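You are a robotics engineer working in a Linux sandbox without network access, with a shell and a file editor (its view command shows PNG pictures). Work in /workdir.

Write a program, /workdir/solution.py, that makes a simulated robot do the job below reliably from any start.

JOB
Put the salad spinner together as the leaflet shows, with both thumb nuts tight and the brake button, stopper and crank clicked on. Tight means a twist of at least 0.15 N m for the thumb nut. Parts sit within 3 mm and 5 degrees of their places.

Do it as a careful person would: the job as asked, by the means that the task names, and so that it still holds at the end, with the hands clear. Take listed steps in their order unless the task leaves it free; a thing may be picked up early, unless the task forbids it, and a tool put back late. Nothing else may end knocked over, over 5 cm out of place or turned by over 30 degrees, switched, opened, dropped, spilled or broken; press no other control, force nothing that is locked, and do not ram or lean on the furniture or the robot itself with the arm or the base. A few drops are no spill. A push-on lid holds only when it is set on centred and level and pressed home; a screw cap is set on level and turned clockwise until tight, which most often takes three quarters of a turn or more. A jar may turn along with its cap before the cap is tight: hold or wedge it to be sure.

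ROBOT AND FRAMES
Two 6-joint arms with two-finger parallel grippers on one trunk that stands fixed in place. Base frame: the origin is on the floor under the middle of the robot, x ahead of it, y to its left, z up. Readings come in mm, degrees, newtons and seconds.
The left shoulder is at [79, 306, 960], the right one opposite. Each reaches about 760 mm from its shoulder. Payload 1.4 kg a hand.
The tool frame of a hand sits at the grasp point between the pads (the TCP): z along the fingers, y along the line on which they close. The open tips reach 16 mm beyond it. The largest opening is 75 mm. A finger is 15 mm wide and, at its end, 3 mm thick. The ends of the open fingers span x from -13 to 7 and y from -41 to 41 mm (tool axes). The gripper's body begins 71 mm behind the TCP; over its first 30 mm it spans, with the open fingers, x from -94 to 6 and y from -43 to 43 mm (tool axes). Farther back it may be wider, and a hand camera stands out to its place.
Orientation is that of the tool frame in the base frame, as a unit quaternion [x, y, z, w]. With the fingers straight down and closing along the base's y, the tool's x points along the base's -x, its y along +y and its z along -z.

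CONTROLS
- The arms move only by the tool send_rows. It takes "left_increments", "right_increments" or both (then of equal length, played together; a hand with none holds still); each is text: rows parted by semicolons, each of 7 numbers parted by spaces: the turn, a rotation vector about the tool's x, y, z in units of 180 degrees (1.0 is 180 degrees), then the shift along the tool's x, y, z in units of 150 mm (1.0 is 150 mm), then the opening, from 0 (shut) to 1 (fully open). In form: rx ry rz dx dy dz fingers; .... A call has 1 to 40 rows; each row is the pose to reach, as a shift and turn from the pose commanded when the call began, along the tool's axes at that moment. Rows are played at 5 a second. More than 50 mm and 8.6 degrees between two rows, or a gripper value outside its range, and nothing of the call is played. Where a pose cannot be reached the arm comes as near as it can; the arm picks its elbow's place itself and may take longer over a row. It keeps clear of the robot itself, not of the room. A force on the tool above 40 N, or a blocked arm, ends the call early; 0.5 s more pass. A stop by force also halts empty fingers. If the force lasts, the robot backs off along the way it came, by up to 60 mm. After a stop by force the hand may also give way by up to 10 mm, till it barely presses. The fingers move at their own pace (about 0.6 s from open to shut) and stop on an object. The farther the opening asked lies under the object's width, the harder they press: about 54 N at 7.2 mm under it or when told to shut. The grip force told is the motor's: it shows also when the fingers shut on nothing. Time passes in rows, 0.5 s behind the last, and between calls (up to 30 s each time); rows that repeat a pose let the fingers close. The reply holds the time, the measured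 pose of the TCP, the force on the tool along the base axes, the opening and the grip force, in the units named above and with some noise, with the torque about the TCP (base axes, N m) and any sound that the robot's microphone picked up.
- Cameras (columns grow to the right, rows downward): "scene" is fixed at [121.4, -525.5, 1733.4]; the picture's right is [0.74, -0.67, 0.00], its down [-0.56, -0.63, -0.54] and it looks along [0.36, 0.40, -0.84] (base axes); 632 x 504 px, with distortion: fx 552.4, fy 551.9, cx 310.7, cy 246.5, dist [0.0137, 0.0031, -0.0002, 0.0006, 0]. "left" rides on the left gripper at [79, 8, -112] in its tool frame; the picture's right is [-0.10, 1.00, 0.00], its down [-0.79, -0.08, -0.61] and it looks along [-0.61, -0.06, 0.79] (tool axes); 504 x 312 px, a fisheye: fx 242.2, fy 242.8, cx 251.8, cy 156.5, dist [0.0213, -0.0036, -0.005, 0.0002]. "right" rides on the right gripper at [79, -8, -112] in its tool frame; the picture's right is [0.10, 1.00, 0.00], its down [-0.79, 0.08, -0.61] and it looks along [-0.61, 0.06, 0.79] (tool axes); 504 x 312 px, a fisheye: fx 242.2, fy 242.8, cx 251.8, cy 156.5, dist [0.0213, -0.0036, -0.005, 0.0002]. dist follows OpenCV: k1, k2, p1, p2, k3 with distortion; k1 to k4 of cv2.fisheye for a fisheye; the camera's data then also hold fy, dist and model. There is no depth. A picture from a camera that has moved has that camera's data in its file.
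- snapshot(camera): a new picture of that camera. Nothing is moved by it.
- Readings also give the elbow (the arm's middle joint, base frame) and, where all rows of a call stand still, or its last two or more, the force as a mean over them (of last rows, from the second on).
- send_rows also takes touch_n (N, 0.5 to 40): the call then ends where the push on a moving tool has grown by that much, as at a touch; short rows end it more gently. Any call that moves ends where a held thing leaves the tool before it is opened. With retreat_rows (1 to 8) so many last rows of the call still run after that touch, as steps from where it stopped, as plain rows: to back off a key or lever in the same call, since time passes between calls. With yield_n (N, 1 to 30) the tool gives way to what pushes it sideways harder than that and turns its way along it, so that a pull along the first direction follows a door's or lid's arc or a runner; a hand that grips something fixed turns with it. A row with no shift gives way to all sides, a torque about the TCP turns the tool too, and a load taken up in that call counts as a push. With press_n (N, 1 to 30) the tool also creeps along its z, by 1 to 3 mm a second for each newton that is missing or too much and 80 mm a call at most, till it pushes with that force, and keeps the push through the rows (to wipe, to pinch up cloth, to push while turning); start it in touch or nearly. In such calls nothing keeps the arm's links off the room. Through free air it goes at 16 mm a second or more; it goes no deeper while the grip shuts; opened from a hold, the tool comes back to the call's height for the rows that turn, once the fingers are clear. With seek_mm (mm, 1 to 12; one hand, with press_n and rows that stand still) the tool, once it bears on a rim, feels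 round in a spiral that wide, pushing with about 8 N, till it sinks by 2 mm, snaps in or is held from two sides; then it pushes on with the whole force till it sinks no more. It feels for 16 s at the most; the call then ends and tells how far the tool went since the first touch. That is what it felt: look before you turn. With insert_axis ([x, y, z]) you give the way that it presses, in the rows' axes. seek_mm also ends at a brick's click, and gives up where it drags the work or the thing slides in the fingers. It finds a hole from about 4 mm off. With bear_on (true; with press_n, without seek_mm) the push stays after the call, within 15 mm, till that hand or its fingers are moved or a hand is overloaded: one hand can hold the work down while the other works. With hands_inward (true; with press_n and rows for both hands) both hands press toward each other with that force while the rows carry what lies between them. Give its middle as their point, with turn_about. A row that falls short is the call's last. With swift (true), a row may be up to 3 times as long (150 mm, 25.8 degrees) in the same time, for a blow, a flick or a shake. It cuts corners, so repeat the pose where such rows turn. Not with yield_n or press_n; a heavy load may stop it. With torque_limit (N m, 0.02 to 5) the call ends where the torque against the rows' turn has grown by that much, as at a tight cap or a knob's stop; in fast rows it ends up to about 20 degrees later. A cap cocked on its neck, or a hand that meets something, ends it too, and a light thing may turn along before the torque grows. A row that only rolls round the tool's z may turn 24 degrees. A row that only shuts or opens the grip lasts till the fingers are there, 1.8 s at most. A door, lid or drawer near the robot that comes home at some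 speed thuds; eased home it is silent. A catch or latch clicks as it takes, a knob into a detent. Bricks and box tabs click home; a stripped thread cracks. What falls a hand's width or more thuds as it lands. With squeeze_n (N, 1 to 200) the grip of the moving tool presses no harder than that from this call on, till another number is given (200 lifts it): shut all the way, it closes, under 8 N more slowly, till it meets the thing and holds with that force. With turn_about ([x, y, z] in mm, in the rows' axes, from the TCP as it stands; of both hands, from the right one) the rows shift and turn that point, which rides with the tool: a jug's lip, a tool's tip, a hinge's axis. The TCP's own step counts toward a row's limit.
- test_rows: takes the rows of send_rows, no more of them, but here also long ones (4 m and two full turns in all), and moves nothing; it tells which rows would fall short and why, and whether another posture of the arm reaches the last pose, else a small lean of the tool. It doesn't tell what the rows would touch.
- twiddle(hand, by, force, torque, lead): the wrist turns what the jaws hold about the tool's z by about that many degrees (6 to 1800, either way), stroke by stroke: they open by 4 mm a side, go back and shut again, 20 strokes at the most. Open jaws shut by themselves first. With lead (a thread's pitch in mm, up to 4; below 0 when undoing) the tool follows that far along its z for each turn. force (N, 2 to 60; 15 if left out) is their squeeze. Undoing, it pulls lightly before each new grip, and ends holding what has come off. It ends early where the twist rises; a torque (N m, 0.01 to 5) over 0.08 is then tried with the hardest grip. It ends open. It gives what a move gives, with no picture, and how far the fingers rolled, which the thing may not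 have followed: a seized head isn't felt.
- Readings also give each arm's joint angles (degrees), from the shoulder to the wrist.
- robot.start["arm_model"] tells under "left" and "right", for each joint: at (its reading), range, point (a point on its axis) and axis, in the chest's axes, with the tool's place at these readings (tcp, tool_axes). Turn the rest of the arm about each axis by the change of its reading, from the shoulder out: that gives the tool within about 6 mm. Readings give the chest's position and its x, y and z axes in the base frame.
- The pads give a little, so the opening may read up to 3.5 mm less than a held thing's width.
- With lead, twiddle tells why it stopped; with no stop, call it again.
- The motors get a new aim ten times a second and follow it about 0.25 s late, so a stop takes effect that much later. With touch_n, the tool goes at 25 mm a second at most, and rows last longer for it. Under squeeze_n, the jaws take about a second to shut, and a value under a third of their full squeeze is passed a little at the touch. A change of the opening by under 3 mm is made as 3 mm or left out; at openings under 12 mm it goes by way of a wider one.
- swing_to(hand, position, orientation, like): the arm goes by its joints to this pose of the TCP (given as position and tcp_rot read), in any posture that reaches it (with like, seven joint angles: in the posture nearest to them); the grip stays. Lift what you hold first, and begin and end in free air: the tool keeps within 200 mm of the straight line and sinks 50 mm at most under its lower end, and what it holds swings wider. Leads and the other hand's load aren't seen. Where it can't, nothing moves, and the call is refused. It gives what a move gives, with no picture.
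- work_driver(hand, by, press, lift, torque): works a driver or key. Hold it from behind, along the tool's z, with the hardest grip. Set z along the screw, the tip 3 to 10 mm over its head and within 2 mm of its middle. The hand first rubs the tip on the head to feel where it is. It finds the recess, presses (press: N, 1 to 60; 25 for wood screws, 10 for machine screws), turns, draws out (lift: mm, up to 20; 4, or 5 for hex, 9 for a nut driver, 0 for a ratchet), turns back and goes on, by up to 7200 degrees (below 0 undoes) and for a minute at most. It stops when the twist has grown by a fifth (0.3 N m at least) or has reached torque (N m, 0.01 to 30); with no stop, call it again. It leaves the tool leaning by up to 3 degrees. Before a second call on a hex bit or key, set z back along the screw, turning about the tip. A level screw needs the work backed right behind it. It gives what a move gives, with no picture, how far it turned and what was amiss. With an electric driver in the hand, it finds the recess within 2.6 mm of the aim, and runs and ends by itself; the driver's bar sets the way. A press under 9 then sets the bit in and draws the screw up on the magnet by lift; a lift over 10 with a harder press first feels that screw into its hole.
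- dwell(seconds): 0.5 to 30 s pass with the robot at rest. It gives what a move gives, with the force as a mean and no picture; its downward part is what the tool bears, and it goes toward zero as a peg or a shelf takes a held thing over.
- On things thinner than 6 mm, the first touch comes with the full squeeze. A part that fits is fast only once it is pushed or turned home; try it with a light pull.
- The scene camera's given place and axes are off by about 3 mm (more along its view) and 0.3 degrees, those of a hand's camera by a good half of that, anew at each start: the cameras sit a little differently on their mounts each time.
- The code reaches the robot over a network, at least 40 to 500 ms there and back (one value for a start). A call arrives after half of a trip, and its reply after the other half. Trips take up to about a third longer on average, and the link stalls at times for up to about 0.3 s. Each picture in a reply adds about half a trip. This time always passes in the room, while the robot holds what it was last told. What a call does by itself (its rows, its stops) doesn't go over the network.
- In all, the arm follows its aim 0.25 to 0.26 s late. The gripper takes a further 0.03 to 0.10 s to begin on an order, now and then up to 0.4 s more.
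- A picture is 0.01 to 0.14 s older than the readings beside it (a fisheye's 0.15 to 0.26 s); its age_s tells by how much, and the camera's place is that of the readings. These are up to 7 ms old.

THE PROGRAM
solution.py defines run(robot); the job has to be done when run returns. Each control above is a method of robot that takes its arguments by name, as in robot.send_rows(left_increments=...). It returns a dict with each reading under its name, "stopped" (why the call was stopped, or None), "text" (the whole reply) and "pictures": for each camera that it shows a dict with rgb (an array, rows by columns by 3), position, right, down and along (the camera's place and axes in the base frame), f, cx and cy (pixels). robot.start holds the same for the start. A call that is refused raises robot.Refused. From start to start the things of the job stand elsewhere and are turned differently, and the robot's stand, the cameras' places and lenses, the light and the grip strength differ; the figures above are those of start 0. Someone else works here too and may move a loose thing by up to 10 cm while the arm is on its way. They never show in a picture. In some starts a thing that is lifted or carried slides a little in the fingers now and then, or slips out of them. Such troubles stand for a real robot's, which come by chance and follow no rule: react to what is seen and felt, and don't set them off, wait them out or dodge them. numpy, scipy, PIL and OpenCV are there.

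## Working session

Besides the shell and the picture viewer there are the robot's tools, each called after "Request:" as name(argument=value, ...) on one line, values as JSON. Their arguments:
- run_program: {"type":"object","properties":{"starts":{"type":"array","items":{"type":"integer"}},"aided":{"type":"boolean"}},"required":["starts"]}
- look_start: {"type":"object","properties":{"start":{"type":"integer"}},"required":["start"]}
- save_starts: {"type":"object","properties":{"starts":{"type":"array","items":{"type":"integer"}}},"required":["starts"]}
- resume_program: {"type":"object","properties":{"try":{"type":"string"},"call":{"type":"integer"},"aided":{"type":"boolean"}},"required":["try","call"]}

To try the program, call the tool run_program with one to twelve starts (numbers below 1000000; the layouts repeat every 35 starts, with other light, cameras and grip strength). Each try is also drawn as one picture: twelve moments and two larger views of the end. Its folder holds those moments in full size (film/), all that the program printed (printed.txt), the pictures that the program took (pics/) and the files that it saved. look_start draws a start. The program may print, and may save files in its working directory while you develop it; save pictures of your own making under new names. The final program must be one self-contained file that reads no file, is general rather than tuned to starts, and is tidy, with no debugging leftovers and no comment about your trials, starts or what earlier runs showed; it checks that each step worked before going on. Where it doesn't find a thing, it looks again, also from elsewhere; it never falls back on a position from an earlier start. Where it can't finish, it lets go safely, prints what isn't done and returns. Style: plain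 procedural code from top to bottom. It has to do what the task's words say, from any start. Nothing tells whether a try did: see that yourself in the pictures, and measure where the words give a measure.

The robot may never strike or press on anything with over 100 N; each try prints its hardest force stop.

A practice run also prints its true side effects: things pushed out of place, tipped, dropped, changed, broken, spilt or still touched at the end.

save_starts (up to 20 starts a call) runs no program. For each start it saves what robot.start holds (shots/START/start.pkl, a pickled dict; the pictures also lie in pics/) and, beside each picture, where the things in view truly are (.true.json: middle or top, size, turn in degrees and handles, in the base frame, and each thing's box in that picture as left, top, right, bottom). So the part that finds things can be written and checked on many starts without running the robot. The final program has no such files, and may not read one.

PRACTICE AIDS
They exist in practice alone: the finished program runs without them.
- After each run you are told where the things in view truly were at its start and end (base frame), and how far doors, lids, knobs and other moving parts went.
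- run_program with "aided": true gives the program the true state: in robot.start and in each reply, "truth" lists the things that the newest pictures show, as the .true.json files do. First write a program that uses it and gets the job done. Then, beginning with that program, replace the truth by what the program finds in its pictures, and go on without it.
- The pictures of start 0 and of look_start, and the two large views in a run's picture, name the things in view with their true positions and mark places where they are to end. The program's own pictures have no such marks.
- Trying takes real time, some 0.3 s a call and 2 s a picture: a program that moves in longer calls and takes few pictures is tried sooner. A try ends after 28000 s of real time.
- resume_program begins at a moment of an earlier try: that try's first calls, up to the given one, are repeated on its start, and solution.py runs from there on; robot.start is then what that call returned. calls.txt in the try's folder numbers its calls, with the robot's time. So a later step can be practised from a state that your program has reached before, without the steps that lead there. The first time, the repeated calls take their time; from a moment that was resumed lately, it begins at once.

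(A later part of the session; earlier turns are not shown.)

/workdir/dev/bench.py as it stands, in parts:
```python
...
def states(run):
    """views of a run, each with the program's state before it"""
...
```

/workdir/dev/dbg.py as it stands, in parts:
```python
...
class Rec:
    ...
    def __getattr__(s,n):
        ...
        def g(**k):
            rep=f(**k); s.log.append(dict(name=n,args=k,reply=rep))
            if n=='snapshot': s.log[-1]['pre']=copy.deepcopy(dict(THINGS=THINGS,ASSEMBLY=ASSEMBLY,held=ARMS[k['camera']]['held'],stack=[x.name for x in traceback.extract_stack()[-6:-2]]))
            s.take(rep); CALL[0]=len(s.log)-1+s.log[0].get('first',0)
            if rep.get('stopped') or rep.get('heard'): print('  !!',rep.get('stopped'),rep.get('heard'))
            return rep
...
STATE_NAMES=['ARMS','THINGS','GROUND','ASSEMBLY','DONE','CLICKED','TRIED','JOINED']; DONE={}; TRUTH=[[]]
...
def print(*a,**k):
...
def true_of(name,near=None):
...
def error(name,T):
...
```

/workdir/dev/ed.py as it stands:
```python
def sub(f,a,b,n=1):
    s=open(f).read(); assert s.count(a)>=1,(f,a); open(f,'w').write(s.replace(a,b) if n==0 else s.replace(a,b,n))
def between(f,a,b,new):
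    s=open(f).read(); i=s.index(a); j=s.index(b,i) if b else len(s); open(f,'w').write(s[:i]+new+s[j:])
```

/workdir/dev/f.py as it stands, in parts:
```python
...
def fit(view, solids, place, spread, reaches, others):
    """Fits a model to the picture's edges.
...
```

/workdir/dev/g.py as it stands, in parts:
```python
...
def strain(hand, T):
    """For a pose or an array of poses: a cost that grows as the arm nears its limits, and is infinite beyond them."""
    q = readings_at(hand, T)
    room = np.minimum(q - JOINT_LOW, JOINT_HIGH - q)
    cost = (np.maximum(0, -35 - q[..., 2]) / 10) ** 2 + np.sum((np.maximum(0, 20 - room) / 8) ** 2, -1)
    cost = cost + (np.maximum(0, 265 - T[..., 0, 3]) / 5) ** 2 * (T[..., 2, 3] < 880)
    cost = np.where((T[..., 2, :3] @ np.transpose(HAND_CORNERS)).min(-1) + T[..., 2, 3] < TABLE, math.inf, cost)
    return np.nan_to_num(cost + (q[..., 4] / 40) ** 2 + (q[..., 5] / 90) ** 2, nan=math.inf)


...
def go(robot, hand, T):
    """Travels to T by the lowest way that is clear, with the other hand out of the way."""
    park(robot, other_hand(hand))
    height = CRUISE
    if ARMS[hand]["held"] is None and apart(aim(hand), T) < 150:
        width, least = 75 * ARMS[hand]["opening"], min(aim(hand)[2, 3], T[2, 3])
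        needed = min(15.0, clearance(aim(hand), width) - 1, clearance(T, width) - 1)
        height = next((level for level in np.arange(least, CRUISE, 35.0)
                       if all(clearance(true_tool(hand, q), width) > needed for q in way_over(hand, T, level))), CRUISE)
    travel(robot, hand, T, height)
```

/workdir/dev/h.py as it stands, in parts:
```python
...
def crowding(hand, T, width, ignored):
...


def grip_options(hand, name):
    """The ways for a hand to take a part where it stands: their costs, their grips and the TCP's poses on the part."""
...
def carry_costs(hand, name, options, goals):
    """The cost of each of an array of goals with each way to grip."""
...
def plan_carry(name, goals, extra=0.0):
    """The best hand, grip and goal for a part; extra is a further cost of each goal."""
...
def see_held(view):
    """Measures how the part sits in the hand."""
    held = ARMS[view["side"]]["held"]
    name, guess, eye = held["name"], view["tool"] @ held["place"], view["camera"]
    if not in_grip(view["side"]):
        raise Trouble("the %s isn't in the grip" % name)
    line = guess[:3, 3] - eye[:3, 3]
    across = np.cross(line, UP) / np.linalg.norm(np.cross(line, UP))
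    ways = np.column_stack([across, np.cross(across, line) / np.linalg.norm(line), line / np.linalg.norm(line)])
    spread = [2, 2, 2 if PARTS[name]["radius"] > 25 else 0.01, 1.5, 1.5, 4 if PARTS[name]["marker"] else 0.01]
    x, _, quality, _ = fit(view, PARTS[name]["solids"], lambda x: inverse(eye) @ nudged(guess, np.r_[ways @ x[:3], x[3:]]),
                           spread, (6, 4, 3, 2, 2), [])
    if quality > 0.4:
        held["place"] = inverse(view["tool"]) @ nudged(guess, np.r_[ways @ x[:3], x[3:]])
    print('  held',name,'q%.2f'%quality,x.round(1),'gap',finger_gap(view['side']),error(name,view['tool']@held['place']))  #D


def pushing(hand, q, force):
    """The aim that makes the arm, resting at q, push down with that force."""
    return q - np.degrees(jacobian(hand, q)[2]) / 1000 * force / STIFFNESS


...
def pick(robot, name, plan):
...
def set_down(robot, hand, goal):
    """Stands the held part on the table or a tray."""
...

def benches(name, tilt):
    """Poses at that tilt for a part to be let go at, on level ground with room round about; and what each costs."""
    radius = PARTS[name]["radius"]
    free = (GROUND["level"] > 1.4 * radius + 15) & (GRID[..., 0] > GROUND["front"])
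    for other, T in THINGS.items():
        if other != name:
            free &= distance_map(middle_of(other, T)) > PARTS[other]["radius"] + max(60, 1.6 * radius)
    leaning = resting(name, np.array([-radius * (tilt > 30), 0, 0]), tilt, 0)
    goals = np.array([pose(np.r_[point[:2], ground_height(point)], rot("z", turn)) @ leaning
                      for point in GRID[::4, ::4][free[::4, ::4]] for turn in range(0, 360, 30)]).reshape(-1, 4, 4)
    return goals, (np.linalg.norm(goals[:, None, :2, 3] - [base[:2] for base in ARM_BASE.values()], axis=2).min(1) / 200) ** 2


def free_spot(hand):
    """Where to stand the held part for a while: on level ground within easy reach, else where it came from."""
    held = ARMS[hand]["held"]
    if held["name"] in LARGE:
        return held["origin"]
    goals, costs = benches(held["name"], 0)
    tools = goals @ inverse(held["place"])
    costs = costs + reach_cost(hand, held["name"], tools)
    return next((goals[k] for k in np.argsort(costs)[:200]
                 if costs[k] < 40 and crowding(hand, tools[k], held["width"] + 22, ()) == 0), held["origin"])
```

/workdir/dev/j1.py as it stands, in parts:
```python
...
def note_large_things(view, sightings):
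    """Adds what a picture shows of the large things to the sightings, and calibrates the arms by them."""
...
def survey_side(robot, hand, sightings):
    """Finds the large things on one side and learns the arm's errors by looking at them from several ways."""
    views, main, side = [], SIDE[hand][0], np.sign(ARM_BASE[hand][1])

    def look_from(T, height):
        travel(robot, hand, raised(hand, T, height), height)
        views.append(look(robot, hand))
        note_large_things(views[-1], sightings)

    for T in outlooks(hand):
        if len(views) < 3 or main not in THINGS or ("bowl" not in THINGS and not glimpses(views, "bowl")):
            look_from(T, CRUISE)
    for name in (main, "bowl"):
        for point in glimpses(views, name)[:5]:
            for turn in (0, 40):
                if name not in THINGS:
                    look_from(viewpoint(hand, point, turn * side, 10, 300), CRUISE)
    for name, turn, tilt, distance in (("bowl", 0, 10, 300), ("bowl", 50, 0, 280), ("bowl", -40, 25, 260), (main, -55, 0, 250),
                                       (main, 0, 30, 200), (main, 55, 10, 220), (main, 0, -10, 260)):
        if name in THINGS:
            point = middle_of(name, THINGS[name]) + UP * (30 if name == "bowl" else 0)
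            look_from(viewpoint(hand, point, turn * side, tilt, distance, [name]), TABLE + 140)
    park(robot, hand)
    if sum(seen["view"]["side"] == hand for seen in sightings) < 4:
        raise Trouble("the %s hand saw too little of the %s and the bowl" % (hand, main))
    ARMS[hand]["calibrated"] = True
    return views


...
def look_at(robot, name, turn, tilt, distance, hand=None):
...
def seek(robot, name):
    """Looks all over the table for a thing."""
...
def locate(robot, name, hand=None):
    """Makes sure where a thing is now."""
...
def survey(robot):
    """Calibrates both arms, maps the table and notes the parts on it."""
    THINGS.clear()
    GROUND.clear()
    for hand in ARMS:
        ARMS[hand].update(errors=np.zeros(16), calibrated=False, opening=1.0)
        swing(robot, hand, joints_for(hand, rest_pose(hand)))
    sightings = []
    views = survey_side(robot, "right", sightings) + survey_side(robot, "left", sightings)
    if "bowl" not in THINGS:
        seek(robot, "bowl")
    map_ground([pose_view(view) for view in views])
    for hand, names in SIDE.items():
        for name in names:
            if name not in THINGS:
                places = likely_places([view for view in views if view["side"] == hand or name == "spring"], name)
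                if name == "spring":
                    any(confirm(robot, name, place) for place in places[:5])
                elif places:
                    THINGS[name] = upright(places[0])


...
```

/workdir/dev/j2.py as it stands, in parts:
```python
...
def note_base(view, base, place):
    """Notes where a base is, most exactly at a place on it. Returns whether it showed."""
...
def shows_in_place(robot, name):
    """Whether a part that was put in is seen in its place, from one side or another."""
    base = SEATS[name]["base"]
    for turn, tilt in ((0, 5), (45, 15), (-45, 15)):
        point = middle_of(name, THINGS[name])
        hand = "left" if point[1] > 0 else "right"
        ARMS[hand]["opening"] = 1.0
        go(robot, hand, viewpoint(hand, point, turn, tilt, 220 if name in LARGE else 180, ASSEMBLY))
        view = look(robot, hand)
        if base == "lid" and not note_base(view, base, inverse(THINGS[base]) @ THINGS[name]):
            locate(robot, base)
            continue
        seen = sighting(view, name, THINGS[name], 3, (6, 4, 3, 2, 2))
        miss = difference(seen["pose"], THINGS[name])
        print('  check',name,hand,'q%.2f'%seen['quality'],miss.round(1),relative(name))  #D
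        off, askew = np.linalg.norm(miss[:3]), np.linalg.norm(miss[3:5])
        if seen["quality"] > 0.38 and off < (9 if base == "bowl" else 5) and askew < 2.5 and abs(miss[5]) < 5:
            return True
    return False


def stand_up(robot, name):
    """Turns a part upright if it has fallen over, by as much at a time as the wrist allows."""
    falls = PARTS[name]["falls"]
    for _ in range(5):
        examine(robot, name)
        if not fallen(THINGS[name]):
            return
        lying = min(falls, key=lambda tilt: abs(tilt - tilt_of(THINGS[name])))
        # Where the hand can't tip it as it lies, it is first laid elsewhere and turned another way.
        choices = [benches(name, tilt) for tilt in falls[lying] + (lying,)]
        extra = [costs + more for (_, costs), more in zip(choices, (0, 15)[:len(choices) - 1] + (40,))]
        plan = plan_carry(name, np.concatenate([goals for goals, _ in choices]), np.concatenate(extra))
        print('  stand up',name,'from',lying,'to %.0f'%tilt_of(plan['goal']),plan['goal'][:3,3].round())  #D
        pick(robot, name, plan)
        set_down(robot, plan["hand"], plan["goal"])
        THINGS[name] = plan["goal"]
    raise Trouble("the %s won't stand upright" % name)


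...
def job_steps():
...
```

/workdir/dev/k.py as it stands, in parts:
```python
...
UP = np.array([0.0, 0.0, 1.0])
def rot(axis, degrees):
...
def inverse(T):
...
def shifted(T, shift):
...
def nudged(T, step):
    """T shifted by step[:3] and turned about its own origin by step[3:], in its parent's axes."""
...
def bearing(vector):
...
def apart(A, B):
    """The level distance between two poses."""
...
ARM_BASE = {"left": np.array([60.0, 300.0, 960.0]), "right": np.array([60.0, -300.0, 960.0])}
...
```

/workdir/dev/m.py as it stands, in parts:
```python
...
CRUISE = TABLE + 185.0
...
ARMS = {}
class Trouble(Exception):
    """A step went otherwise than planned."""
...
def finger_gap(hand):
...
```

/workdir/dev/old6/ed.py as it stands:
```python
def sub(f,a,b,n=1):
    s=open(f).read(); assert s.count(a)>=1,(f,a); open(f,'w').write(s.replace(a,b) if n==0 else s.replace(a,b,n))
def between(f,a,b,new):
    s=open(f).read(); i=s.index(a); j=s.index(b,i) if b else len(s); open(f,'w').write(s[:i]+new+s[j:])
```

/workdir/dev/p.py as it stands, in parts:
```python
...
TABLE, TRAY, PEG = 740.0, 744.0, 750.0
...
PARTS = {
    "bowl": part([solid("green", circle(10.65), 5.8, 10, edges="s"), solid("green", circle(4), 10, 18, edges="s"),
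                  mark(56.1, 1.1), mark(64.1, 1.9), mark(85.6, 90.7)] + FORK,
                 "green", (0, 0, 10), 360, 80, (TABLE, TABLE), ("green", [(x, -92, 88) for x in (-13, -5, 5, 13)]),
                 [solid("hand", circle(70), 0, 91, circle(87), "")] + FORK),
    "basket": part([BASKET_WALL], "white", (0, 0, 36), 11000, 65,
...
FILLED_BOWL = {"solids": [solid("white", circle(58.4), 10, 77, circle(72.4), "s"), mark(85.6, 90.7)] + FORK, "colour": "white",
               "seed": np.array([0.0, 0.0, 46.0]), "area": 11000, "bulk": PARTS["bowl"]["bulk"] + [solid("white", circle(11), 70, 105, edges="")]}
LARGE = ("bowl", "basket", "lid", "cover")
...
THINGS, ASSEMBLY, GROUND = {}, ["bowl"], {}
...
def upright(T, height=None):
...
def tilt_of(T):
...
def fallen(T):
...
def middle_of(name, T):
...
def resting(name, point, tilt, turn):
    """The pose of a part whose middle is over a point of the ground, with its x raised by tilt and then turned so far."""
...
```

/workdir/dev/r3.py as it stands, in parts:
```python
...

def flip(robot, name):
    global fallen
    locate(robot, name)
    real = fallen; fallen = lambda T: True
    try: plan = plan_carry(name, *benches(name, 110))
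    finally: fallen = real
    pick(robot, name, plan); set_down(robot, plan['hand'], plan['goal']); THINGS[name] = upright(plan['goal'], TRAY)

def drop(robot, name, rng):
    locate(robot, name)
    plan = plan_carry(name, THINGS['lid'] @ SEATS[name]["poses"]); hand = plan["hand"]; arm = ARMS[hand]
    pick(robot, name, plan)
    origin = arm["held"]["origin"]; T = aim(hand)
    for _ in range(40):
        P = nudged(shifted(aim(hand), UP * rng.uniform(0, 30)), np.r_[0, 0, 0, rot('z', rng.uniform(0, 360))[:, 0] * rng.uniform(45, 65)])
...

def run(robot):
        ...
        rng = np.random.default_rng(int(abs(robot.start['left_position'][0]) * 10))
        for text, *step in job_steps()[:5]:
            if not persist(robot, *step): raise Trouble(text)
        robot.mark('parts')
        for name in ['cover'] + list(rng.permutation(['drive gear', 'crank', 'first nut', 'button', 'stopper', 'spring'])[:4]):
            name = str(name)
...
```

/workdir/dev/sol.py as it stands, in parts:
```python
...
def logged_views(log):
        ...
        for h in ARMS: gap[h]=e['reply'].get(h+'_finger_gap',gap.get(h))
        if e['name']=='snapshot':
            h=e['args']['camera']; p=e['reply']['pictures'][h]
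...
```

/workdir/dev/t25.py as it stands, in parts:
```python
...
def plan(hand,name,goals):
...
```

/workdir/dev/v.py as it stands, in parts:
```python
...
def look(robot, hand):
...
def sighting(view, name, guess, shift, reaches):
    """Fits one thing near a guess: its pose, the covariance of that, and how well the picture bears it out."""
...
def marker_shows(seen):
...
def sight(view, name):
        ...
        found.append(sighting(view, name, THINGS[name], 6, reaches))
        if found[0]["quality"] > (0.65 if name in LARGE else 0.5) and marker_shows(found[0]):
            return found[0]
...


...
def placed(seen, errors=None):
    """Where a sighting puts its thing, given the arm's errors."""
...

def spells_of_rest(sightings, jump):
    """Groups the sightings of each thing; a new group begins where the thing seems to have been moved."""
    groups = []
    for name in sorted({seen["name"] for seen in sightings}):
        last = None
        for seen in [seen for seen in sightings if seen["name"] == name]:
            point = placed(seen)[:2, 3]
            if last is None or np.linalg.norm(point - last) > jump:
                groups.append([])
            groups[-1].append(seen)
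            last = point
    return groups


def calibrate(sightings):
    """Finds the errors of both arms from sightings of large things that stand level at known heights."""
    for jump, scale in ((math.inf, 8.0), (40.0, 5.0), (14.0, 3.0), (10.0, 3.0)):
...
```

```bash
cd /workdir/dev; cat pc.py ov.py; python3 pc.py 043_start220 "[119]" 1; cp /tmp/a.png /tmp/b.png; python3 pc.py 043_start224 "[91,93,95,111]" 2; python3 -c "
import cv2,numpy as np
a=cv2.imread('/tmp/a.png');b=cv2.imread('/tmp/b.png');print(a.shape,b.shape)
b=np.hstack([b,np.zeros((b.shape[0],a.shape[1]-b.shape[1],3),np.uint8)]);cv2.imwrite('/tmp/a.png',np.vstack([a,b]))"
```

```text
import sys,pickle,glob,cv2,numpy as np
d=glob.glob('/workdir/runs/'+sys.argv[1])[0]; L=pickle.load(open(d+'/log.pkl','rb')); I=[]; cols=int(sys.argv[3]) if len(sys.argv)>3 else 3
first=L[0].get('first',0)
for k in eval(sys.argv[2]):
    for n,p in L[k-first]['reply']['pictures'].items():
        im=cv2.resize(p['rgb'],(504,312))[::-1,::-1,::-1].copy(); cv2.putText(im,'%d %s'%(k,n),(2,12),0,.45,(0,255,255)); I.append(im)
while len(I)%cols: I.append(I[0]*0)
cv2.imwrite('/tmp/a.png',np.vstack([np.hstack(I[i:i+cols]) for i in range(0,len(I),cols)]))
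"""ov.py RUN calls name [zoom] : crops of the snapshots at these calls, with the model drawn at the true pose (relative to the calibrated camera)"""
from sol import *
L=load_run(sys.argv[1]); f=L[0].get('first',0); calls=eval(sys.argv[2]); name=sys.argv[3]; z=float(sys.argv[4]) if len(sys.argv)>4 else 3; half=int(sys.argv[5]) if len(sys.argv)>5 else 55
V=[v for v in logged_views(L) if v['call']+f in calls]; I=[]
for v in V:
    TRUTH[0]=v['truth']; r=true_of(name,v['tool'][:3,3])
    c=project(v['picture'],apply(inverse(v['camera']),apply(r[0],PARTS[name]['seed']))) if r else np.array([252,146])
    x0=int(np.clip(c[0]-half,0,504-2*half)); y0=int(np.clip(c[1]-half,0,312-2*half))
    im=cv2.resize(v['picture']['rgb'][y0:y0+2*half,x0:x0+2*half,::-1],None,fx=z,fy=z,interpolation=cv2.INTER_CUBIC)
    if r and len(sys.argv)>6:
        e=visible_edges(v['picture'],PARTS[name]['solids'],inverse(v['camera'])@r[0],v['hand'])
        for p in e['pixel']: cv2.circle(im,tuple(np.round((p-[x0,y0]+.5)*z-.5).astype(int)),1,(0,0,255),-1)
    im=im[::-1,::-1].copy(); cv2.putText(im,str(v['call']+f),(2,12),0,.45,(0,255,255)); I.append(im)
cols=4
while len(I)%cols: I.append(I[0]*0)
cv2.imwrite('/tmp/a.png',np.vstack([np.hstack(I[i:i+cols]) for i in range(0,len(I),cols)]))
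(624, 1008, 3) (312, 504, 3)
```

View /tmp/a.png

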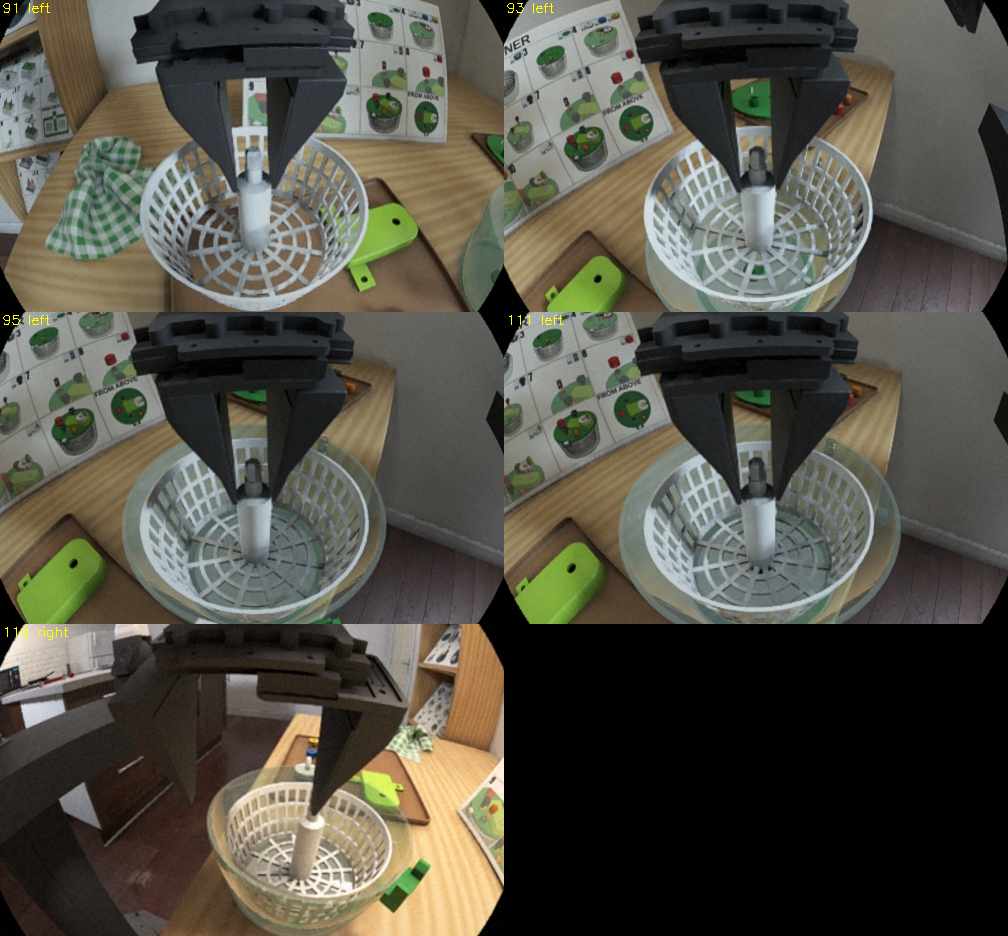

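```bash
cd /workdir/dev; cat > t73.py <<'E'
from bench import *
import sol; sol.print=lambda *a,**k:None
rng=np.random.default_rng(0); R={}; B0=dict(PARTS['bowl'])
for run in sys.argv[1].split(','):
  for v in states(run):
    if not ({'note_base','close_look','look_at','hover','put_in','tighten','shows_in_place'}&set(v['stack'])): continue
    PARTS['bowl'].update(FILLED_BOWL if 'basket' not in THINGS and not (ARMS[v['side']]['held'] or {}).get('name')=='basket' else B0)
    if (ARMS[v['side']]['held'] or {}).get('name') in ('lid','bowl') or 'bowl' not in THINGS or 'basket' in ASSEMBLY: continue
    name='lid' if 'lid' in ASSEMBLY else 'bowl'
    if apart(v['tool'],THINGS[name])>200 or (name=='lid' and rng.uniform()<0.85): continue
    r=true_of(name)
    if not r or apart(r[0],THINGS[name])>8: continue
    key=name+(' filled' if name=='bowl' and PARTS['bowl']['colour']=='white' else '')
    s=sighting(v,name,THINGS[name],6,(10,6,3,2,2)); 
    if s['quality']>0.05: R.setdefault((key,'true'),[]).append(s['quality'])
    for d in (12,20,30,50):
        G=shifted(THINGS[name],rot('z',rng.uniform(0,360))[:,0]*d); w=sighting(v,name,G,6,(10,6,3,2,2))
        if apart(w['pose'],s['pose'])>5: R.setdefault((key,'wrong'),[]).append(w['quality'])
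for k in sorted(R): print(k,len(R[k]),np.percentile(R[k],[0,1,5,25,50,75,95,99,100]).round(2))
E
time python3 t73.py 043,041_start12
```

```text
Traceback (most recent call last):
  File "/workdir/dev/t73.py", line 5, in <module>
    for v in states(run):
             ~~~~~~^^^^^
  File "/workdir/dev/bench.py", line 7, in states
    for v in logged_views(L):
             ~~~~~~~~~~~~^^^
  File "/workdir/dev/sol.py", line 30, in logged_views
    V.append(pose_view(dict(picture=p,image=balanced(p['rgb']),side=h,joints=solve_joints(h,camera_pose(p)@inverse(MOUNT[h])),gap=gap[h],call=i,truth=e['reply'].get('truth'))))
                                                                                                                   ~~~~~^^^
KeyError: 'scene'

real	0m0.915s
user	0m0.987s
sys	0m0.096s
```

```bash
cd /workdir/dev; python3 - <<'E'
from ed import *
sub('sol.py',"if e['name']=='snapshot':","if e['name']=='snapshot' and e['args']['camera']!='scene':")
sub('dbg.py',"if n=='snapshot': s.log","if n=='snapshot' and k['camera']=='scene': rep['pictures']={'x':0}\n            elif n=='snapshot': s.log")
sub('g.py',"nan=math.inf)","nan=math.inf, posinf=math.inf)")
E
time python3 t73.py 043,041_start12
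```

```text
('bowl', 'true') 131 [0.26 0.34 0.53 0.8  0.88 0.91 0.95 0.96 0.96]
('bowl', 'wrong') 476 [0.   0.   0.   0.   0.11 0.31 0.47 0.57 0.7 ]
('bowl filled', 'true') 49 [0.59 0.59 0.66 0.74 0.84 0.88 0.93 0.94 0.95]
('bowl filled', 'wrong') 176 [0.   0.   0.   0.   0.   0.19 0.42 0.6  0.64]
('lid', 'true') 62 [0.7  0.7  0.71 0.81 0.86 0.92 0.97 0.97 0.97]
('lid', 'wrong') 165 [0.   0.   0.01 0.08 0.13 0.19 0.33 0.76 0.88]
real	0m43.754s
user	0m42.983s
sys	0m0.722s
```

```bash
cd /workdir/dev; cat > e73.py <<'E'
from ed import *
sub('v.py','''        if found[0]["quality"] > (0.65 if name in LARGE else 0.5) and marker_shows(found[0]):''',
'''        least = 0.65 if name in LARGE and apart(found[0]["pose"], THINGS[name]) > 5 else 0.5
        if found[0]["quality"] > least and marker_shows(found[0]):''')
between('v.py','def spells_of_rest','def calibrate','''def spells_of_rest(sightings, jump):
    """Groups the sightings of each thing by its spells of rest: it has rested between two that one hand made at the same place."""
    groups = []
    for name in sorted({seen["name"] for seen in sightings}):
        row, starts, latest = [seen for seen in sightings if seen["name"] == name], [], {}
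        for k, seen in enumerate(row):
            before, latest[seen["view"]["side"]] = latest.get(seen["view"]["side"]), k
            if before is None or apart(placed(seen), placed(row[before])) > jump:
                starts.append(k)
            else:
                starts = [start for start in starts if start <= before]
        groups += [row[start:end] for start, end in zip(starts, starts[1:] + [len(row)])]
    return groups


''')
sub('j1.py','''    ARMS[hand]["calibrated"] = True
    return views
''','''    return views
''')
sub('j1.py','''    if "bowl" not in THINGS:
        seek(robot, "bowl")
    map_ground''','''    if "bowl" not in THINGS:
        seek(robot, "bowl")
    # Both hands look at the bowl once more, in turn, which ties the two arms together.
    for hand in ("right", "left"):
        note_large_things(look_at(robot, "bowl", 0, 10, 300, hand), sightings)
        ARMS[hand]["calibrated"] = True
    print('spells',[(g[0]['name'],''.join(s['view']['side'][0] for s in g)) for g in spells_of_rest(sightings,10)])  #D
    map_ground''')
between('h.py','    x, _, quality, _ = fit(view, PARTS[name]["solids"], lambda x: inverse(eye)','def pushing','''    best = 0.4
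    for slide in (0, 6, 12, 18) if name in LARGE else (0,):

        def placing(x):
            return nudged(guess, np.r_[ways @ x[:3] - UP * slide, x[3:]])

        x, _, quality, _ = fit(view, PARTS[name]["solids"], lambda x: inverse(eye) @ placing(x), spread, (6, 4, 3, 2, 2), [])
        if quality > max(best, 0.6 * (slide > 0)):
            best, held["place"] = quality + 0.1 * (slide == 0), inverse(view["tool"]) @ placing(x)
        if slide==0 or quality>=best: print('  held',name,'q%.2f'%quality,'slide %d'%slide if slide else '',x.round(1),'gap',finger_gap(view['side']),error(name,view['tool']@held['place']))  #D
        if best > 0.85:
            break


''')
sub('j2.py','''        ARMS[hand]["opening"] = 1.0
        go(robot, hand, shifted(plan["goal"] @ plan["hold"], UP * 30))
        if not note_base(look(robot, hand), "bowl", np.eye(4)):
            raise Trouble("the bowl doesn't show")
''','''        ARMS[hand]["opening"] = 1.0
        go(robot, hand, shifted(plan["goal"] @ plan["hold"], UP * 30))
        if not note_base(look(robot, hand), "bowl", np.eye(4)):
            locate(robot, "bowl", hand)
''')
E
python3 e73.py; cat > t74.py <<'E'
from bench import *
import sol; sol.print=print
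place=None
for v in states('043_start224'):
    held=ARMS[v['side']]['held']
    if held and held['name']=='basket' and v['call']<200:
        if place is not None: held['place']=place
        print(v['call']); see_held(v); place=held['place']
E
python3 t74.py | cut -c1-130 | head -40
```

```text
91
  held basket q0.45  [ 1.8 -1.4 -0.6 -0.4 -1.9  0. ] gap 20.2 E[-0.6 -0.3 10.5 y-3 t0]
  held basket q0.80 slide 6 [ 1.2 -2.3  6.3 -0.  -2.1  0. ] gap 20.2 E[2.5 -0.2 -1.8 y-3 t0]
  held basket q0.81 slide 12 [ 1.2  1.   1.4 -0.  -2.1  0. ] gap 20.2 E[2.5 -0.2 -1.8 y-3 t0]
93
  held basket q0.67  [-0.1  0.  -0.   0.  -0.  -0. ] gap 20.2 E[2.4 1.9 2.3 y-3 t2]
95
  held basket q0.70  [-0.   0.1 -0.  -0.  -0.  -0. ] gap 20.2 E[0.1 -0.3 1.6 y-2 t2]
111
  held basket q0.68  [ 1.3 -2.6 -1.4  1.7  2.1  0. ] gap 20.2 E[-0.6 1.0 1.8 y-3 t3]
125
  held basket q0.61  [-0.1 -0.5 -0.7  0.4  0.3 -0. ] gap 20.4 E[-0.3 1.0 2.8 y-4 t3]
141
  held basket q0.61  [ 2.  -4.2 -2.2  2.4  3.3  0. ] gap 20.2 E[-3.0 0.6 2.4 y-5 t5]
154
  held basket q0.79  [-0.1 -0.7 -1.1  0.7  0.4 -0. ] gap 20.2 E[-3.1 1.5 2.2 y-6 t6]
156
  held basket q0.60  [-0.   0.  -0.   0.1 -0.  -0. ] gap 20.2 E[-3.6 0.6 1.9 y-6 t6]
172
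  held basket q0.58  [ 0.8 -3.2 -2.6  2.3  2.5 -0. ] gap 20.2 E[-2.2 0.0 2.4 y-6 t5]
187
  held basket q0.57  [ 0.1 -0.6 -0.5  0.5  0.4 -0. ] gap 20.2 E[-1.8 2.2 2.9 y-7 t5]
```

```bash
cd /workdir/dev; cat > t75.py <<'E'
from sol import *
h='left'; THINGS.clear()
for name,lying,target in (('cover',180,66),('cover',180,89),('cover',90,40),('button',90,12),('first nut',90,9),('spring',90,10)):
  print(name,lying,target)
  for r in (230,280,330,380,430,480,530):
    row=[]
    for turn in range(0,360,30):
        THINGS[name]=resting(name,np.array([60+r,300,TRAY]),lying,turn)
        opts=grip_options(h,name)
        goals=np.array([resting(name,np.array([60+rr,300,TRAY]),target,t) for rr in (280,330,380,430) for t in range(0,360,15)])
        best=(99,)
        if opts:
            C=carry_costs(h,name,opts,goals)
            for k,o in zip(*np.unravel_index(np.argsort(C,None)[:300],C.shape)):
                if C[k,o]>best[0]: break
                c=C[k,o]+crowding(h,goals[k]@opts[o][2],opts[o][1]['width']+8,[name]); best=min(best,(c,k,o))
        row.append('%3.0f'%best[0] if best[0]<99 else '  -')
    print('  r',r,' '.join(row))
  THINGS.clear()
E
python3 t75.py
```

```text
cover 180 66
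  r 230   -   -   -  91  91  92  94  92  91  91   -   -
  r 280   -   -  16  91  91   -   -   -  91  91  16   -
  r 330  14  14  16  51  95   -   -   -  95  51  16  14
  r 380  13  14  16  23   -   -   -   -   -  23  16  14
  r 430  13  14  16  22   -   -   -   -   -  22  16  14
  r 480  13  14  16  24   -   -   -   -   -  24  16  14
  r 530  13  14  15   -   -   -   -   -   -   -  15  14
cover 180 89
  r 230   -   -  69   3   2   2   2   2   2   3  69   -
  r 280  68  68   4   3   2   2   2   2   2   3   4  68
  r 330   5   6   4   3   2   2   3   2   2   3   4   6
  r 380   5   6   4   3   2  48   -  48   2   3   4   6
  r 430   5   6   5   3  50   -   -   -  50   3   5   6
  r 480   5   6   5   3   -   -   -   -   -   3   5   6
  r 530   5   6   6   -   -   -   -   -   -   -   6   6
cover 90 40
  r 230   2   2   2   1   0   0   0   0   0   1   2   2
  r 280   2   2   2   1   1   0   0   0   1   1   2   2
  r 330   2   2   2   1   1   0   0   0   1   1   2   2
  r 380   2   2   2   1   1   0   0   0   1   1   2   2
  r 430   2   2   2   1   1   0   0   0   1   1   2   2
  r 480   2   2   3   2   1   1   1   1   1   2   3   2
  r 530   3   3   6   -  12   -  51   -  12   -   6   3
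button 90 12
  r 230   -   -  10   9   9   8   8   8   9   9  10   -
  r 280   -  20  11  10   9  10  12  10   9  10  11  20
  r 330  10  11  11  10   9  26   -  26   9  10  11  11
  r 380  10  11  11  10  13   -   -   -  13  10  11  11
  r 430  10  11  12  10   -   -   -   -   -  10  12  11
  r 480  10  11  12  12   -   -   -   -   -  12  12  11
  r 530  10  11  12   -   -   -   -   -   -   -  12  11
first nut 90 9
  r 230   -   -  10   9   9   8   8   8   9   9  10   -
  r 280   -  65  11  10   9  10  12  10   9  10  11  65
  r 330  10  11  11  10   9   -   -   -   9  10  11  11
  r 380  10  11  11  10  21   -   -   -  21  10  11  11
  r 430  10  11  12  10   -   -   -   -   -  10  12  11
  r 480  10  11  12  12   -   -   -   -   -  12  12  11
  r 530  10  11  12   -   -   -   -   -   -   -  12  11
spring 90 10
  r 230   -   -  11  10   9   9   9   9   9  10  11   -
  r 280   -  28  11  10   9  10  12  10   9  10  11  28
  r 330  10  11  11  10  10  46   -  46  10  10  11  11
  r 380  10  11  12  10  13   -   -   -  13  10  12  11
  r 430  10  11  12  10   -   -   -   -   -  10  12  11
  r 480  10  11  12  12   -   -   -   -   -  12  12  11
  r 530  10  11  12   -   -   -   -   -   -   -  12  11
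```

```bash
cd /workdir/dev; cat > e74.py <<'E'
from ed import *
between('j2.py','''        # Where the hand can't tip''','''        print('  stand up''','''        choices = [(*benches(name, tilt), 15 * k) for k, tilt in enumerate(falls[lying])]
        # Where the hand can't tip it as it lies, it is first laid down turned so that it can be tipped toward the robot.
        goals, costs = benches(name, lying)
        choices.append((goals, costs, 60 - 20 * goals[:, 1, 1]))
        plan = plan_carry(name, np.concatenate([choice[0] for choice in choices]), np.concatenate([cost + more for _, cost, more in choices]))
''')
sub('h.py','''def benches(name, tilt):
    """Poses at that tilt for a part to be let go at, on level ground with room round about; and what each costs."""''',
'''def benches(name, tilt, start):
    """Poses at that tilt for a part to be let go at, on level ground with room round about; and the cost of going there from start."""''')
sub('h.py','''    return goals, (np.linalg.norm(goals[:, None, :2, 3] - [base[:2] for base in ARM_BASE.values()], axis=2).min(1) / 200) ** 2
''','''    ways = np.linalg.norm(goals[:, None, :2, 3] - [start[:2, 3], ARM_BASE["left"][:2], ARM_BASE["right"][:2]], axis=2)
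    return goals, (ways[:, 0] / 120) ** 2 + (ways[:, 1:].min(1) / 200) ** 2
''')
sub('h.py','benches(held["name"], 0)','benches(held["name"], 0, held["origin"])')
sub('j2.py','benches(name, tilt)','benches(name, tilt, THINGS[name])')
sub('j2.py','benches(name, lying)','benches(name, lying, THINGS[name])')
sub('g.py','''    height = CRUISE
''','''    height = CRUISE + (50 if T[2, 2] > -0.6 else 0)
''')
between('r3.py','def flip','def drop','''def flip(robot, name):
    global fallen
    for _ in range(3):
        locate(robot, name)
        real = fallen; fallen = lambda T: True
        a, b = benches(name, 110, THINGS[name]), benches(name, 0, THINGS[name])
        try: plan = plan_carry(name, np.concatenate([a[0], b[0]]), np.r_[a[1], b[1] + 60 + 20 * b[0][:, 1, 1]])
        finally: fallen = real
        pick(robot, name, plan); set_down(robot, plan['hand'], plan['goal']); THINGS[name] = upright(plan['goal'], TRAY)
        if fallen(plan['goal']): return

''')
sub('r3.py','job_steps()[:5]','job_steps()[:8]')
sub('r3.py',"['drive gear', 'crank', 'first nut', 'button', 'stopper', 'spring']","['crank', 'first nut', 'button', 'stopper', 'spring']")
E
python3 e74.py; ./mk.sh r3.py; cat > t76.py <<'E'
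from sol import *
import sol,time; sol.print=print
rng=np.random.default_rng(0)
for d in sorted(glob.glob('/workdir/runs/043_start*')):
    L=pickle.load(open(d+'/log.pkl','rb')); S=next((e['note']['state'] for e in L if 'state' in e.get('note',{})),None)
    if S is None: continue
    for k in STATE_NAMES: globals()[k].clear(); (globals()[k].extend if k=='ASSEMBLY' else globals()[k].update)(copy.deepcopy(S.get(k,{})))
    for n in ('pinion','idler gear','drive gear'): del THINGS[n]
    c=middle_of('cover',THINGS['cover'])
    for name,lying in (('cover',180),('cover',180),('button',90)):
        c=middle_of(name,THINGS[name]); old=THINGS[name]
        THINGS[name]=resting(name,np.r_[c[:2],TRAY],lying,rng.uniform(0,360)); t0=time.time()
        falls=PARTS[name]['falls']
        choices = [(*benches(name, tilt, THINGS[name]), 15 * k) for k, tilt in enumerate(falls[lying])]
        goals, costs = benches(name, lying, THINGS[name]); choices.append((goals, costs, 60 - 20 * goals[:, 1, 1]))
        try:
            plan = plan_carry(name, np.concatenate([choice[0] for choice in choices]), np.concatenate([cost + more for _, cost, more in choices]))
            print(d[-3:],len(goals)//12,'turn %.0f'%(bearing(THINGS[name][:3,1])-90),'to %.0f'%tilt_of(plan['goal']),c.round(),plan['goal'][:3,3].round(),'%.1fs'%(time.time()-t0))
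        except Trouble as e: print(d[-3:],len(goals)//12,e)
        THINGS[name]=old
E
python3 t76.py 2>&1 | cut -c1-150
```

```text
plan cover left cost 66.6 grip [55.  0. 14.] q [ -4.  69. -46. -35.  21.  53.] [ 17.  56. -20. -31.  25. 105.] tilt 160
220 141 turn -131 to 180 [578. 266. 755.] [518. 420. 762.] 0.2s
plan cover left cost 49.8 grip [55.  0. 14.] q [ -1.  70. -43. -27.  -7.  99.] [ -2.  63. -28. -22.   5.   3.] tilt 168
220 141 turn -263 to 180 [578. 266. 755.] [507. 300. 762.] 0.3s
plan button right cost 12.8 grip [-5.  0. 12.] q [   2.   27.   43. -113.   10.   14.] [ 26.  68. -27. -26. -31.  62.] tilt 50
220 421 turn 15 to 12 [ 477. -267.  755.] [ 490. -238.  746.] 0.4s
plan cover left cost 51.1 grip [55.  0. 14.] q [-13.  71. -43. -13.  -5.  20.] [ -8.  50.  -1. -33.  -2.  10.] tilt 164
221 138 turn 6 to 180 [485. 183. 755.] [427. 240. 762.] 0.2s
plan cover left cost 20.6 grip [55.  0. 14.] q [ -0.  38.  23. -82. -39. -58.] [ 14.  64.  -7. -24. -66.  56.] tilt 136
221 138 turn -67 to 66 [485. 183. 755.] [450. 196. 767.] 0.3s
plan button right cost 11.6 grip [-5.  0. 12.] q [  15.   18.   59. -107.  -27.  -41.] [ 29.  53.   7. -39. -32.  52.] tilt 50
221 524 turn -31 to 12 [ 369. -278.  755.] [ 390. -258.  746.] 0.7s
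plan cover left cost 22.9 grip [55.  0. 14.] q [ -3.  66. -32. -19. -13.  38.] [   3.   24.   67. -159.  -31.  -13.] tilt 160
223 212 turn -142 to 89 [435. 194. 755.] [440. 243. 770.] 0.3s
plan cover left cost 21.4 grip [55.  0. 14.] q [   2.   44.    9.  -44.  -43. -104.] [ 19.  58.   9. -26. -62.  44.] tilt 136
223 212 turn -97 to 66 [435. 194. 755.] [390. 216. 767.] 0.6s
plan button right cost 9.8 grip [-5.  0. 12.] q [  1.  59.  -7. -16. -10.  11.] [  -4.   18.   67. -124.    2.    2.] tilt 54
223 633 turn -164 to 12 [ 318. -332.  755.] [ 368. -320.  746.] 0.6s
plan cover left cost 26.1 grip [55.  0. 14.] q [ -19.   39.   24. -112.   -3.   -2.] [ 14.  79. -40.  -9. -66.  55.] tilt 136
224 135 turn -23 to 66 [570. 122. 755.] [530. 216. 767.] 0.2s
plan cover left cost 27.8 grip [55.  0. 14.] q [ -8.  47.   4. -83. -36. -48.] [ 14.  79. -40.  -9. -66.  55.] tilt 136
224 135 turn -66 to 66 [570. 122. 755.] [530. 216. 767.] 0.2s
plan button right cost 14.2 grip [-5.  0. 12.] q [ -15.   31.   36. -103.    9.   15.] [ 12.  66. -23. -32. -38.  78.] tilt 50
224 437 turn 1 to 12 [ 472. -397.  755.] [ 510. -358.  746.] 0.4s
plan cover left cost 20.2 grip [55.  0. 14.] q [ -2.  37.  27. -97. -30. -38.] [ 13.  66. -12. -24. -65.  58.] tilt 136
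225 141 turn -51 to 66 [518. 191. 755.] [470. 196. 767.] 0.2s
plan cover left cost 19.8 grip [55.  0. 14.] q [ -23.   35.   33. -107.   25.   28.] [ 13.  66. -12. -24. -65.  58.] tilt 136
225 141 turn 12 to 66 [518. 191. 755.] [470. 196. 767.] 0.2s
plan button right cost 9.9 grip [-5.  0. 12.] q [ 18.  50.  11. -41. -33.  60.] [   1.   22.   58. -120.   -1.    0.] tilt 54
225 491 turn -97 to 12 [ 388. -327.  755.] [ 408. -300.  746.] 1.0s
plan cover left cost 46.1 grip [55.  0. 14.] q [-16.  63. -32. -33.  -5.  77.] [-14.  47.   1. -46.  -2.  12.] tilt 176
226 143 turn 63 to 180 [531. 144. 755.] [467. 200. 762.] 0.3s
plan cover left cost 20.9 grip [55.  0. 14.] q [  -9.   39.   25. -102.  -27.  -33.] [ 10.  68. -16. -28. -68.  61.] tilt 136
226 143 turn -49 to 66 [531. 144. 755.] [490. 176. 767.] 0.2s
plan button right cost 52.9 grip [-5.  0. 12.] q [ -7.  49.  -2. -37.  -6.  20.] [ -50.   44.    8.  -56.   10. -102.] tilt 78
226 478 turn -165 to 90 [ 399. -374.  755.] [ 407. -562.  754.] 0.5s
plan cover left cost 22.6 grip [55.  0. 14.] q [-28.  65. -29. -23.  15. -45.] [   7.   24.   68. -161.  -33.  -17.] tilt 160
227 127 turn -252 to 89 [446. 209. 755.] [440. 263. 770.] 0.3s
plan cover left cost 54.9 grip [55.  0. 14.] q [-17.  55. -16. -41.   1. -14.] [-25.  28.  35. -64.   1. -98.] tilt 180
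227 127 turn -208 to 180 [446. 209. 755.] [398. 260. 762.] 0.2s
plan button right cost 42.4 grip [-5.  0. 12.] q [ -4.  30.  30. -59.   1.  18.] [ -3.  33.  25. -56.   1.   7.] tilt 90
227 509 turn 10 to 90 [ 337. -332.  755.] [ 366. -320.  758.] 0.5s
plan cover left cost 44.9 grip [55.  0. 14.] q [-29.  48.  -2. -45.  -7.  74.] [-26.  32.  28. -54.  -3.  25.] tilt 172
228 155 turn 45 to 180 [415.  68. 755.] [347. 160. 762.] 0.3s
plan cover left cost 23.5 grip [55.  0. 14.] q [ -17.   51.   -6.  -35.  -42. -106.] [ 10.  49.  25. -50. -67.  63.] tilt 136
228 155 turn -119 to 66 [415.  68. 755.] [370. 156. 767.] 0.4s
plan button right cost 9.4 grip [-5.  0. 12.] q [ -5.  47.  16. -47. -30.  50.] [ -20.   16.   68. -130.   -7.  -10.] tilt 54
228 491 turn -127 to 12 [ 345. -442.  755.] [ 368. -419.  746.] 0.9s
plan cover left cost 50.7 grip [55.  0. 14.] q [ -33.   69.  -45.  -28.    5. -104.] [-28.  48.  -3. -44.  -1.  30.] tilt 176
229 168 turn -138 to 180 [522.  37. 755.] [447. 100. 762.] 0.2s
plan cover left cost 59.5 grip [55.  0. 14.] q [-30.  62. -32. -57.  -4.  -8.] [-31.  48.  -5. -46. -23. -87.] tilt 156
229 168 turn -222 to 180 [522.  37. 755.] [458. 100. 762.] 0.2s
plan button right cost 13.0 grip [-5.  0. 12.] q [ -39.   30.   38. -100.   25.   31.] [ -5.  66. -21. -24. -32.  59.] tilt 50
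229 457 turn -1 to 12 [ 396. -512.  755.] [ 431. -458.  746.] 0.5s
plan cover left cost 19.1 grip [55.  0. 14.] q [ -29.   31.   41. -111.   14.   17.] [ 12.  61.  -1. -29. -68.  60.] tilt 136
230 209 turn -7 to 66 [463. 120. 755.] [430. 176. 767.] 0.4s
plan cover left cost 22.6 grip [55.  0. 14.] q [ -6.  61. -22. -30. -20.  73.] [ -13.   28.   62. -156.  -17.   -5.] tilt 160
230 209 turn -113 to 89 [463. 120. 755.] [440. 163. 770.] 0.6s
plan button right cost 9.6 grip [-5.  0. 12.] q [ -2.  56.  -2. -29. -30.  51.] [ -17.   22.   58. -118.   10.   14.] tilt 54
230 596 turn -126 to 12 [ 366. -428.  755.] [ 388. -380.  746.] 1.1s
plan cover left cost 23.4 grip [55.  0. 14.] q [ -8.  67. -34. -27. -19.  75.] [ -17.   31.   53. -154.  -12.   -4.] tilt 160
231 175 turn -112 to 89 [497. 111. 755.] [480. 143. 770.] 0.5s
plan cover left cost 56.7 grip [55.  0. 14.] q [-25.  64. -36. -40.  -3. -14.] [-30.  42.   7. -48. -11. -90.] tilt 168
231 175 turn -220 to 180 [497. 111. 755.] [438. 160. 762.] 0.2s
plan button right cost 13.3 grip [-5.  0. 12.] q [-35.  29.  34. -67.  40.  82.] [  7.  59.  -7. -26. -29.  47.] tilt 50
231 538 turn 49 to 12 [ 366. -424.  755.] [ 391. -378.  746.] 0.9s
```

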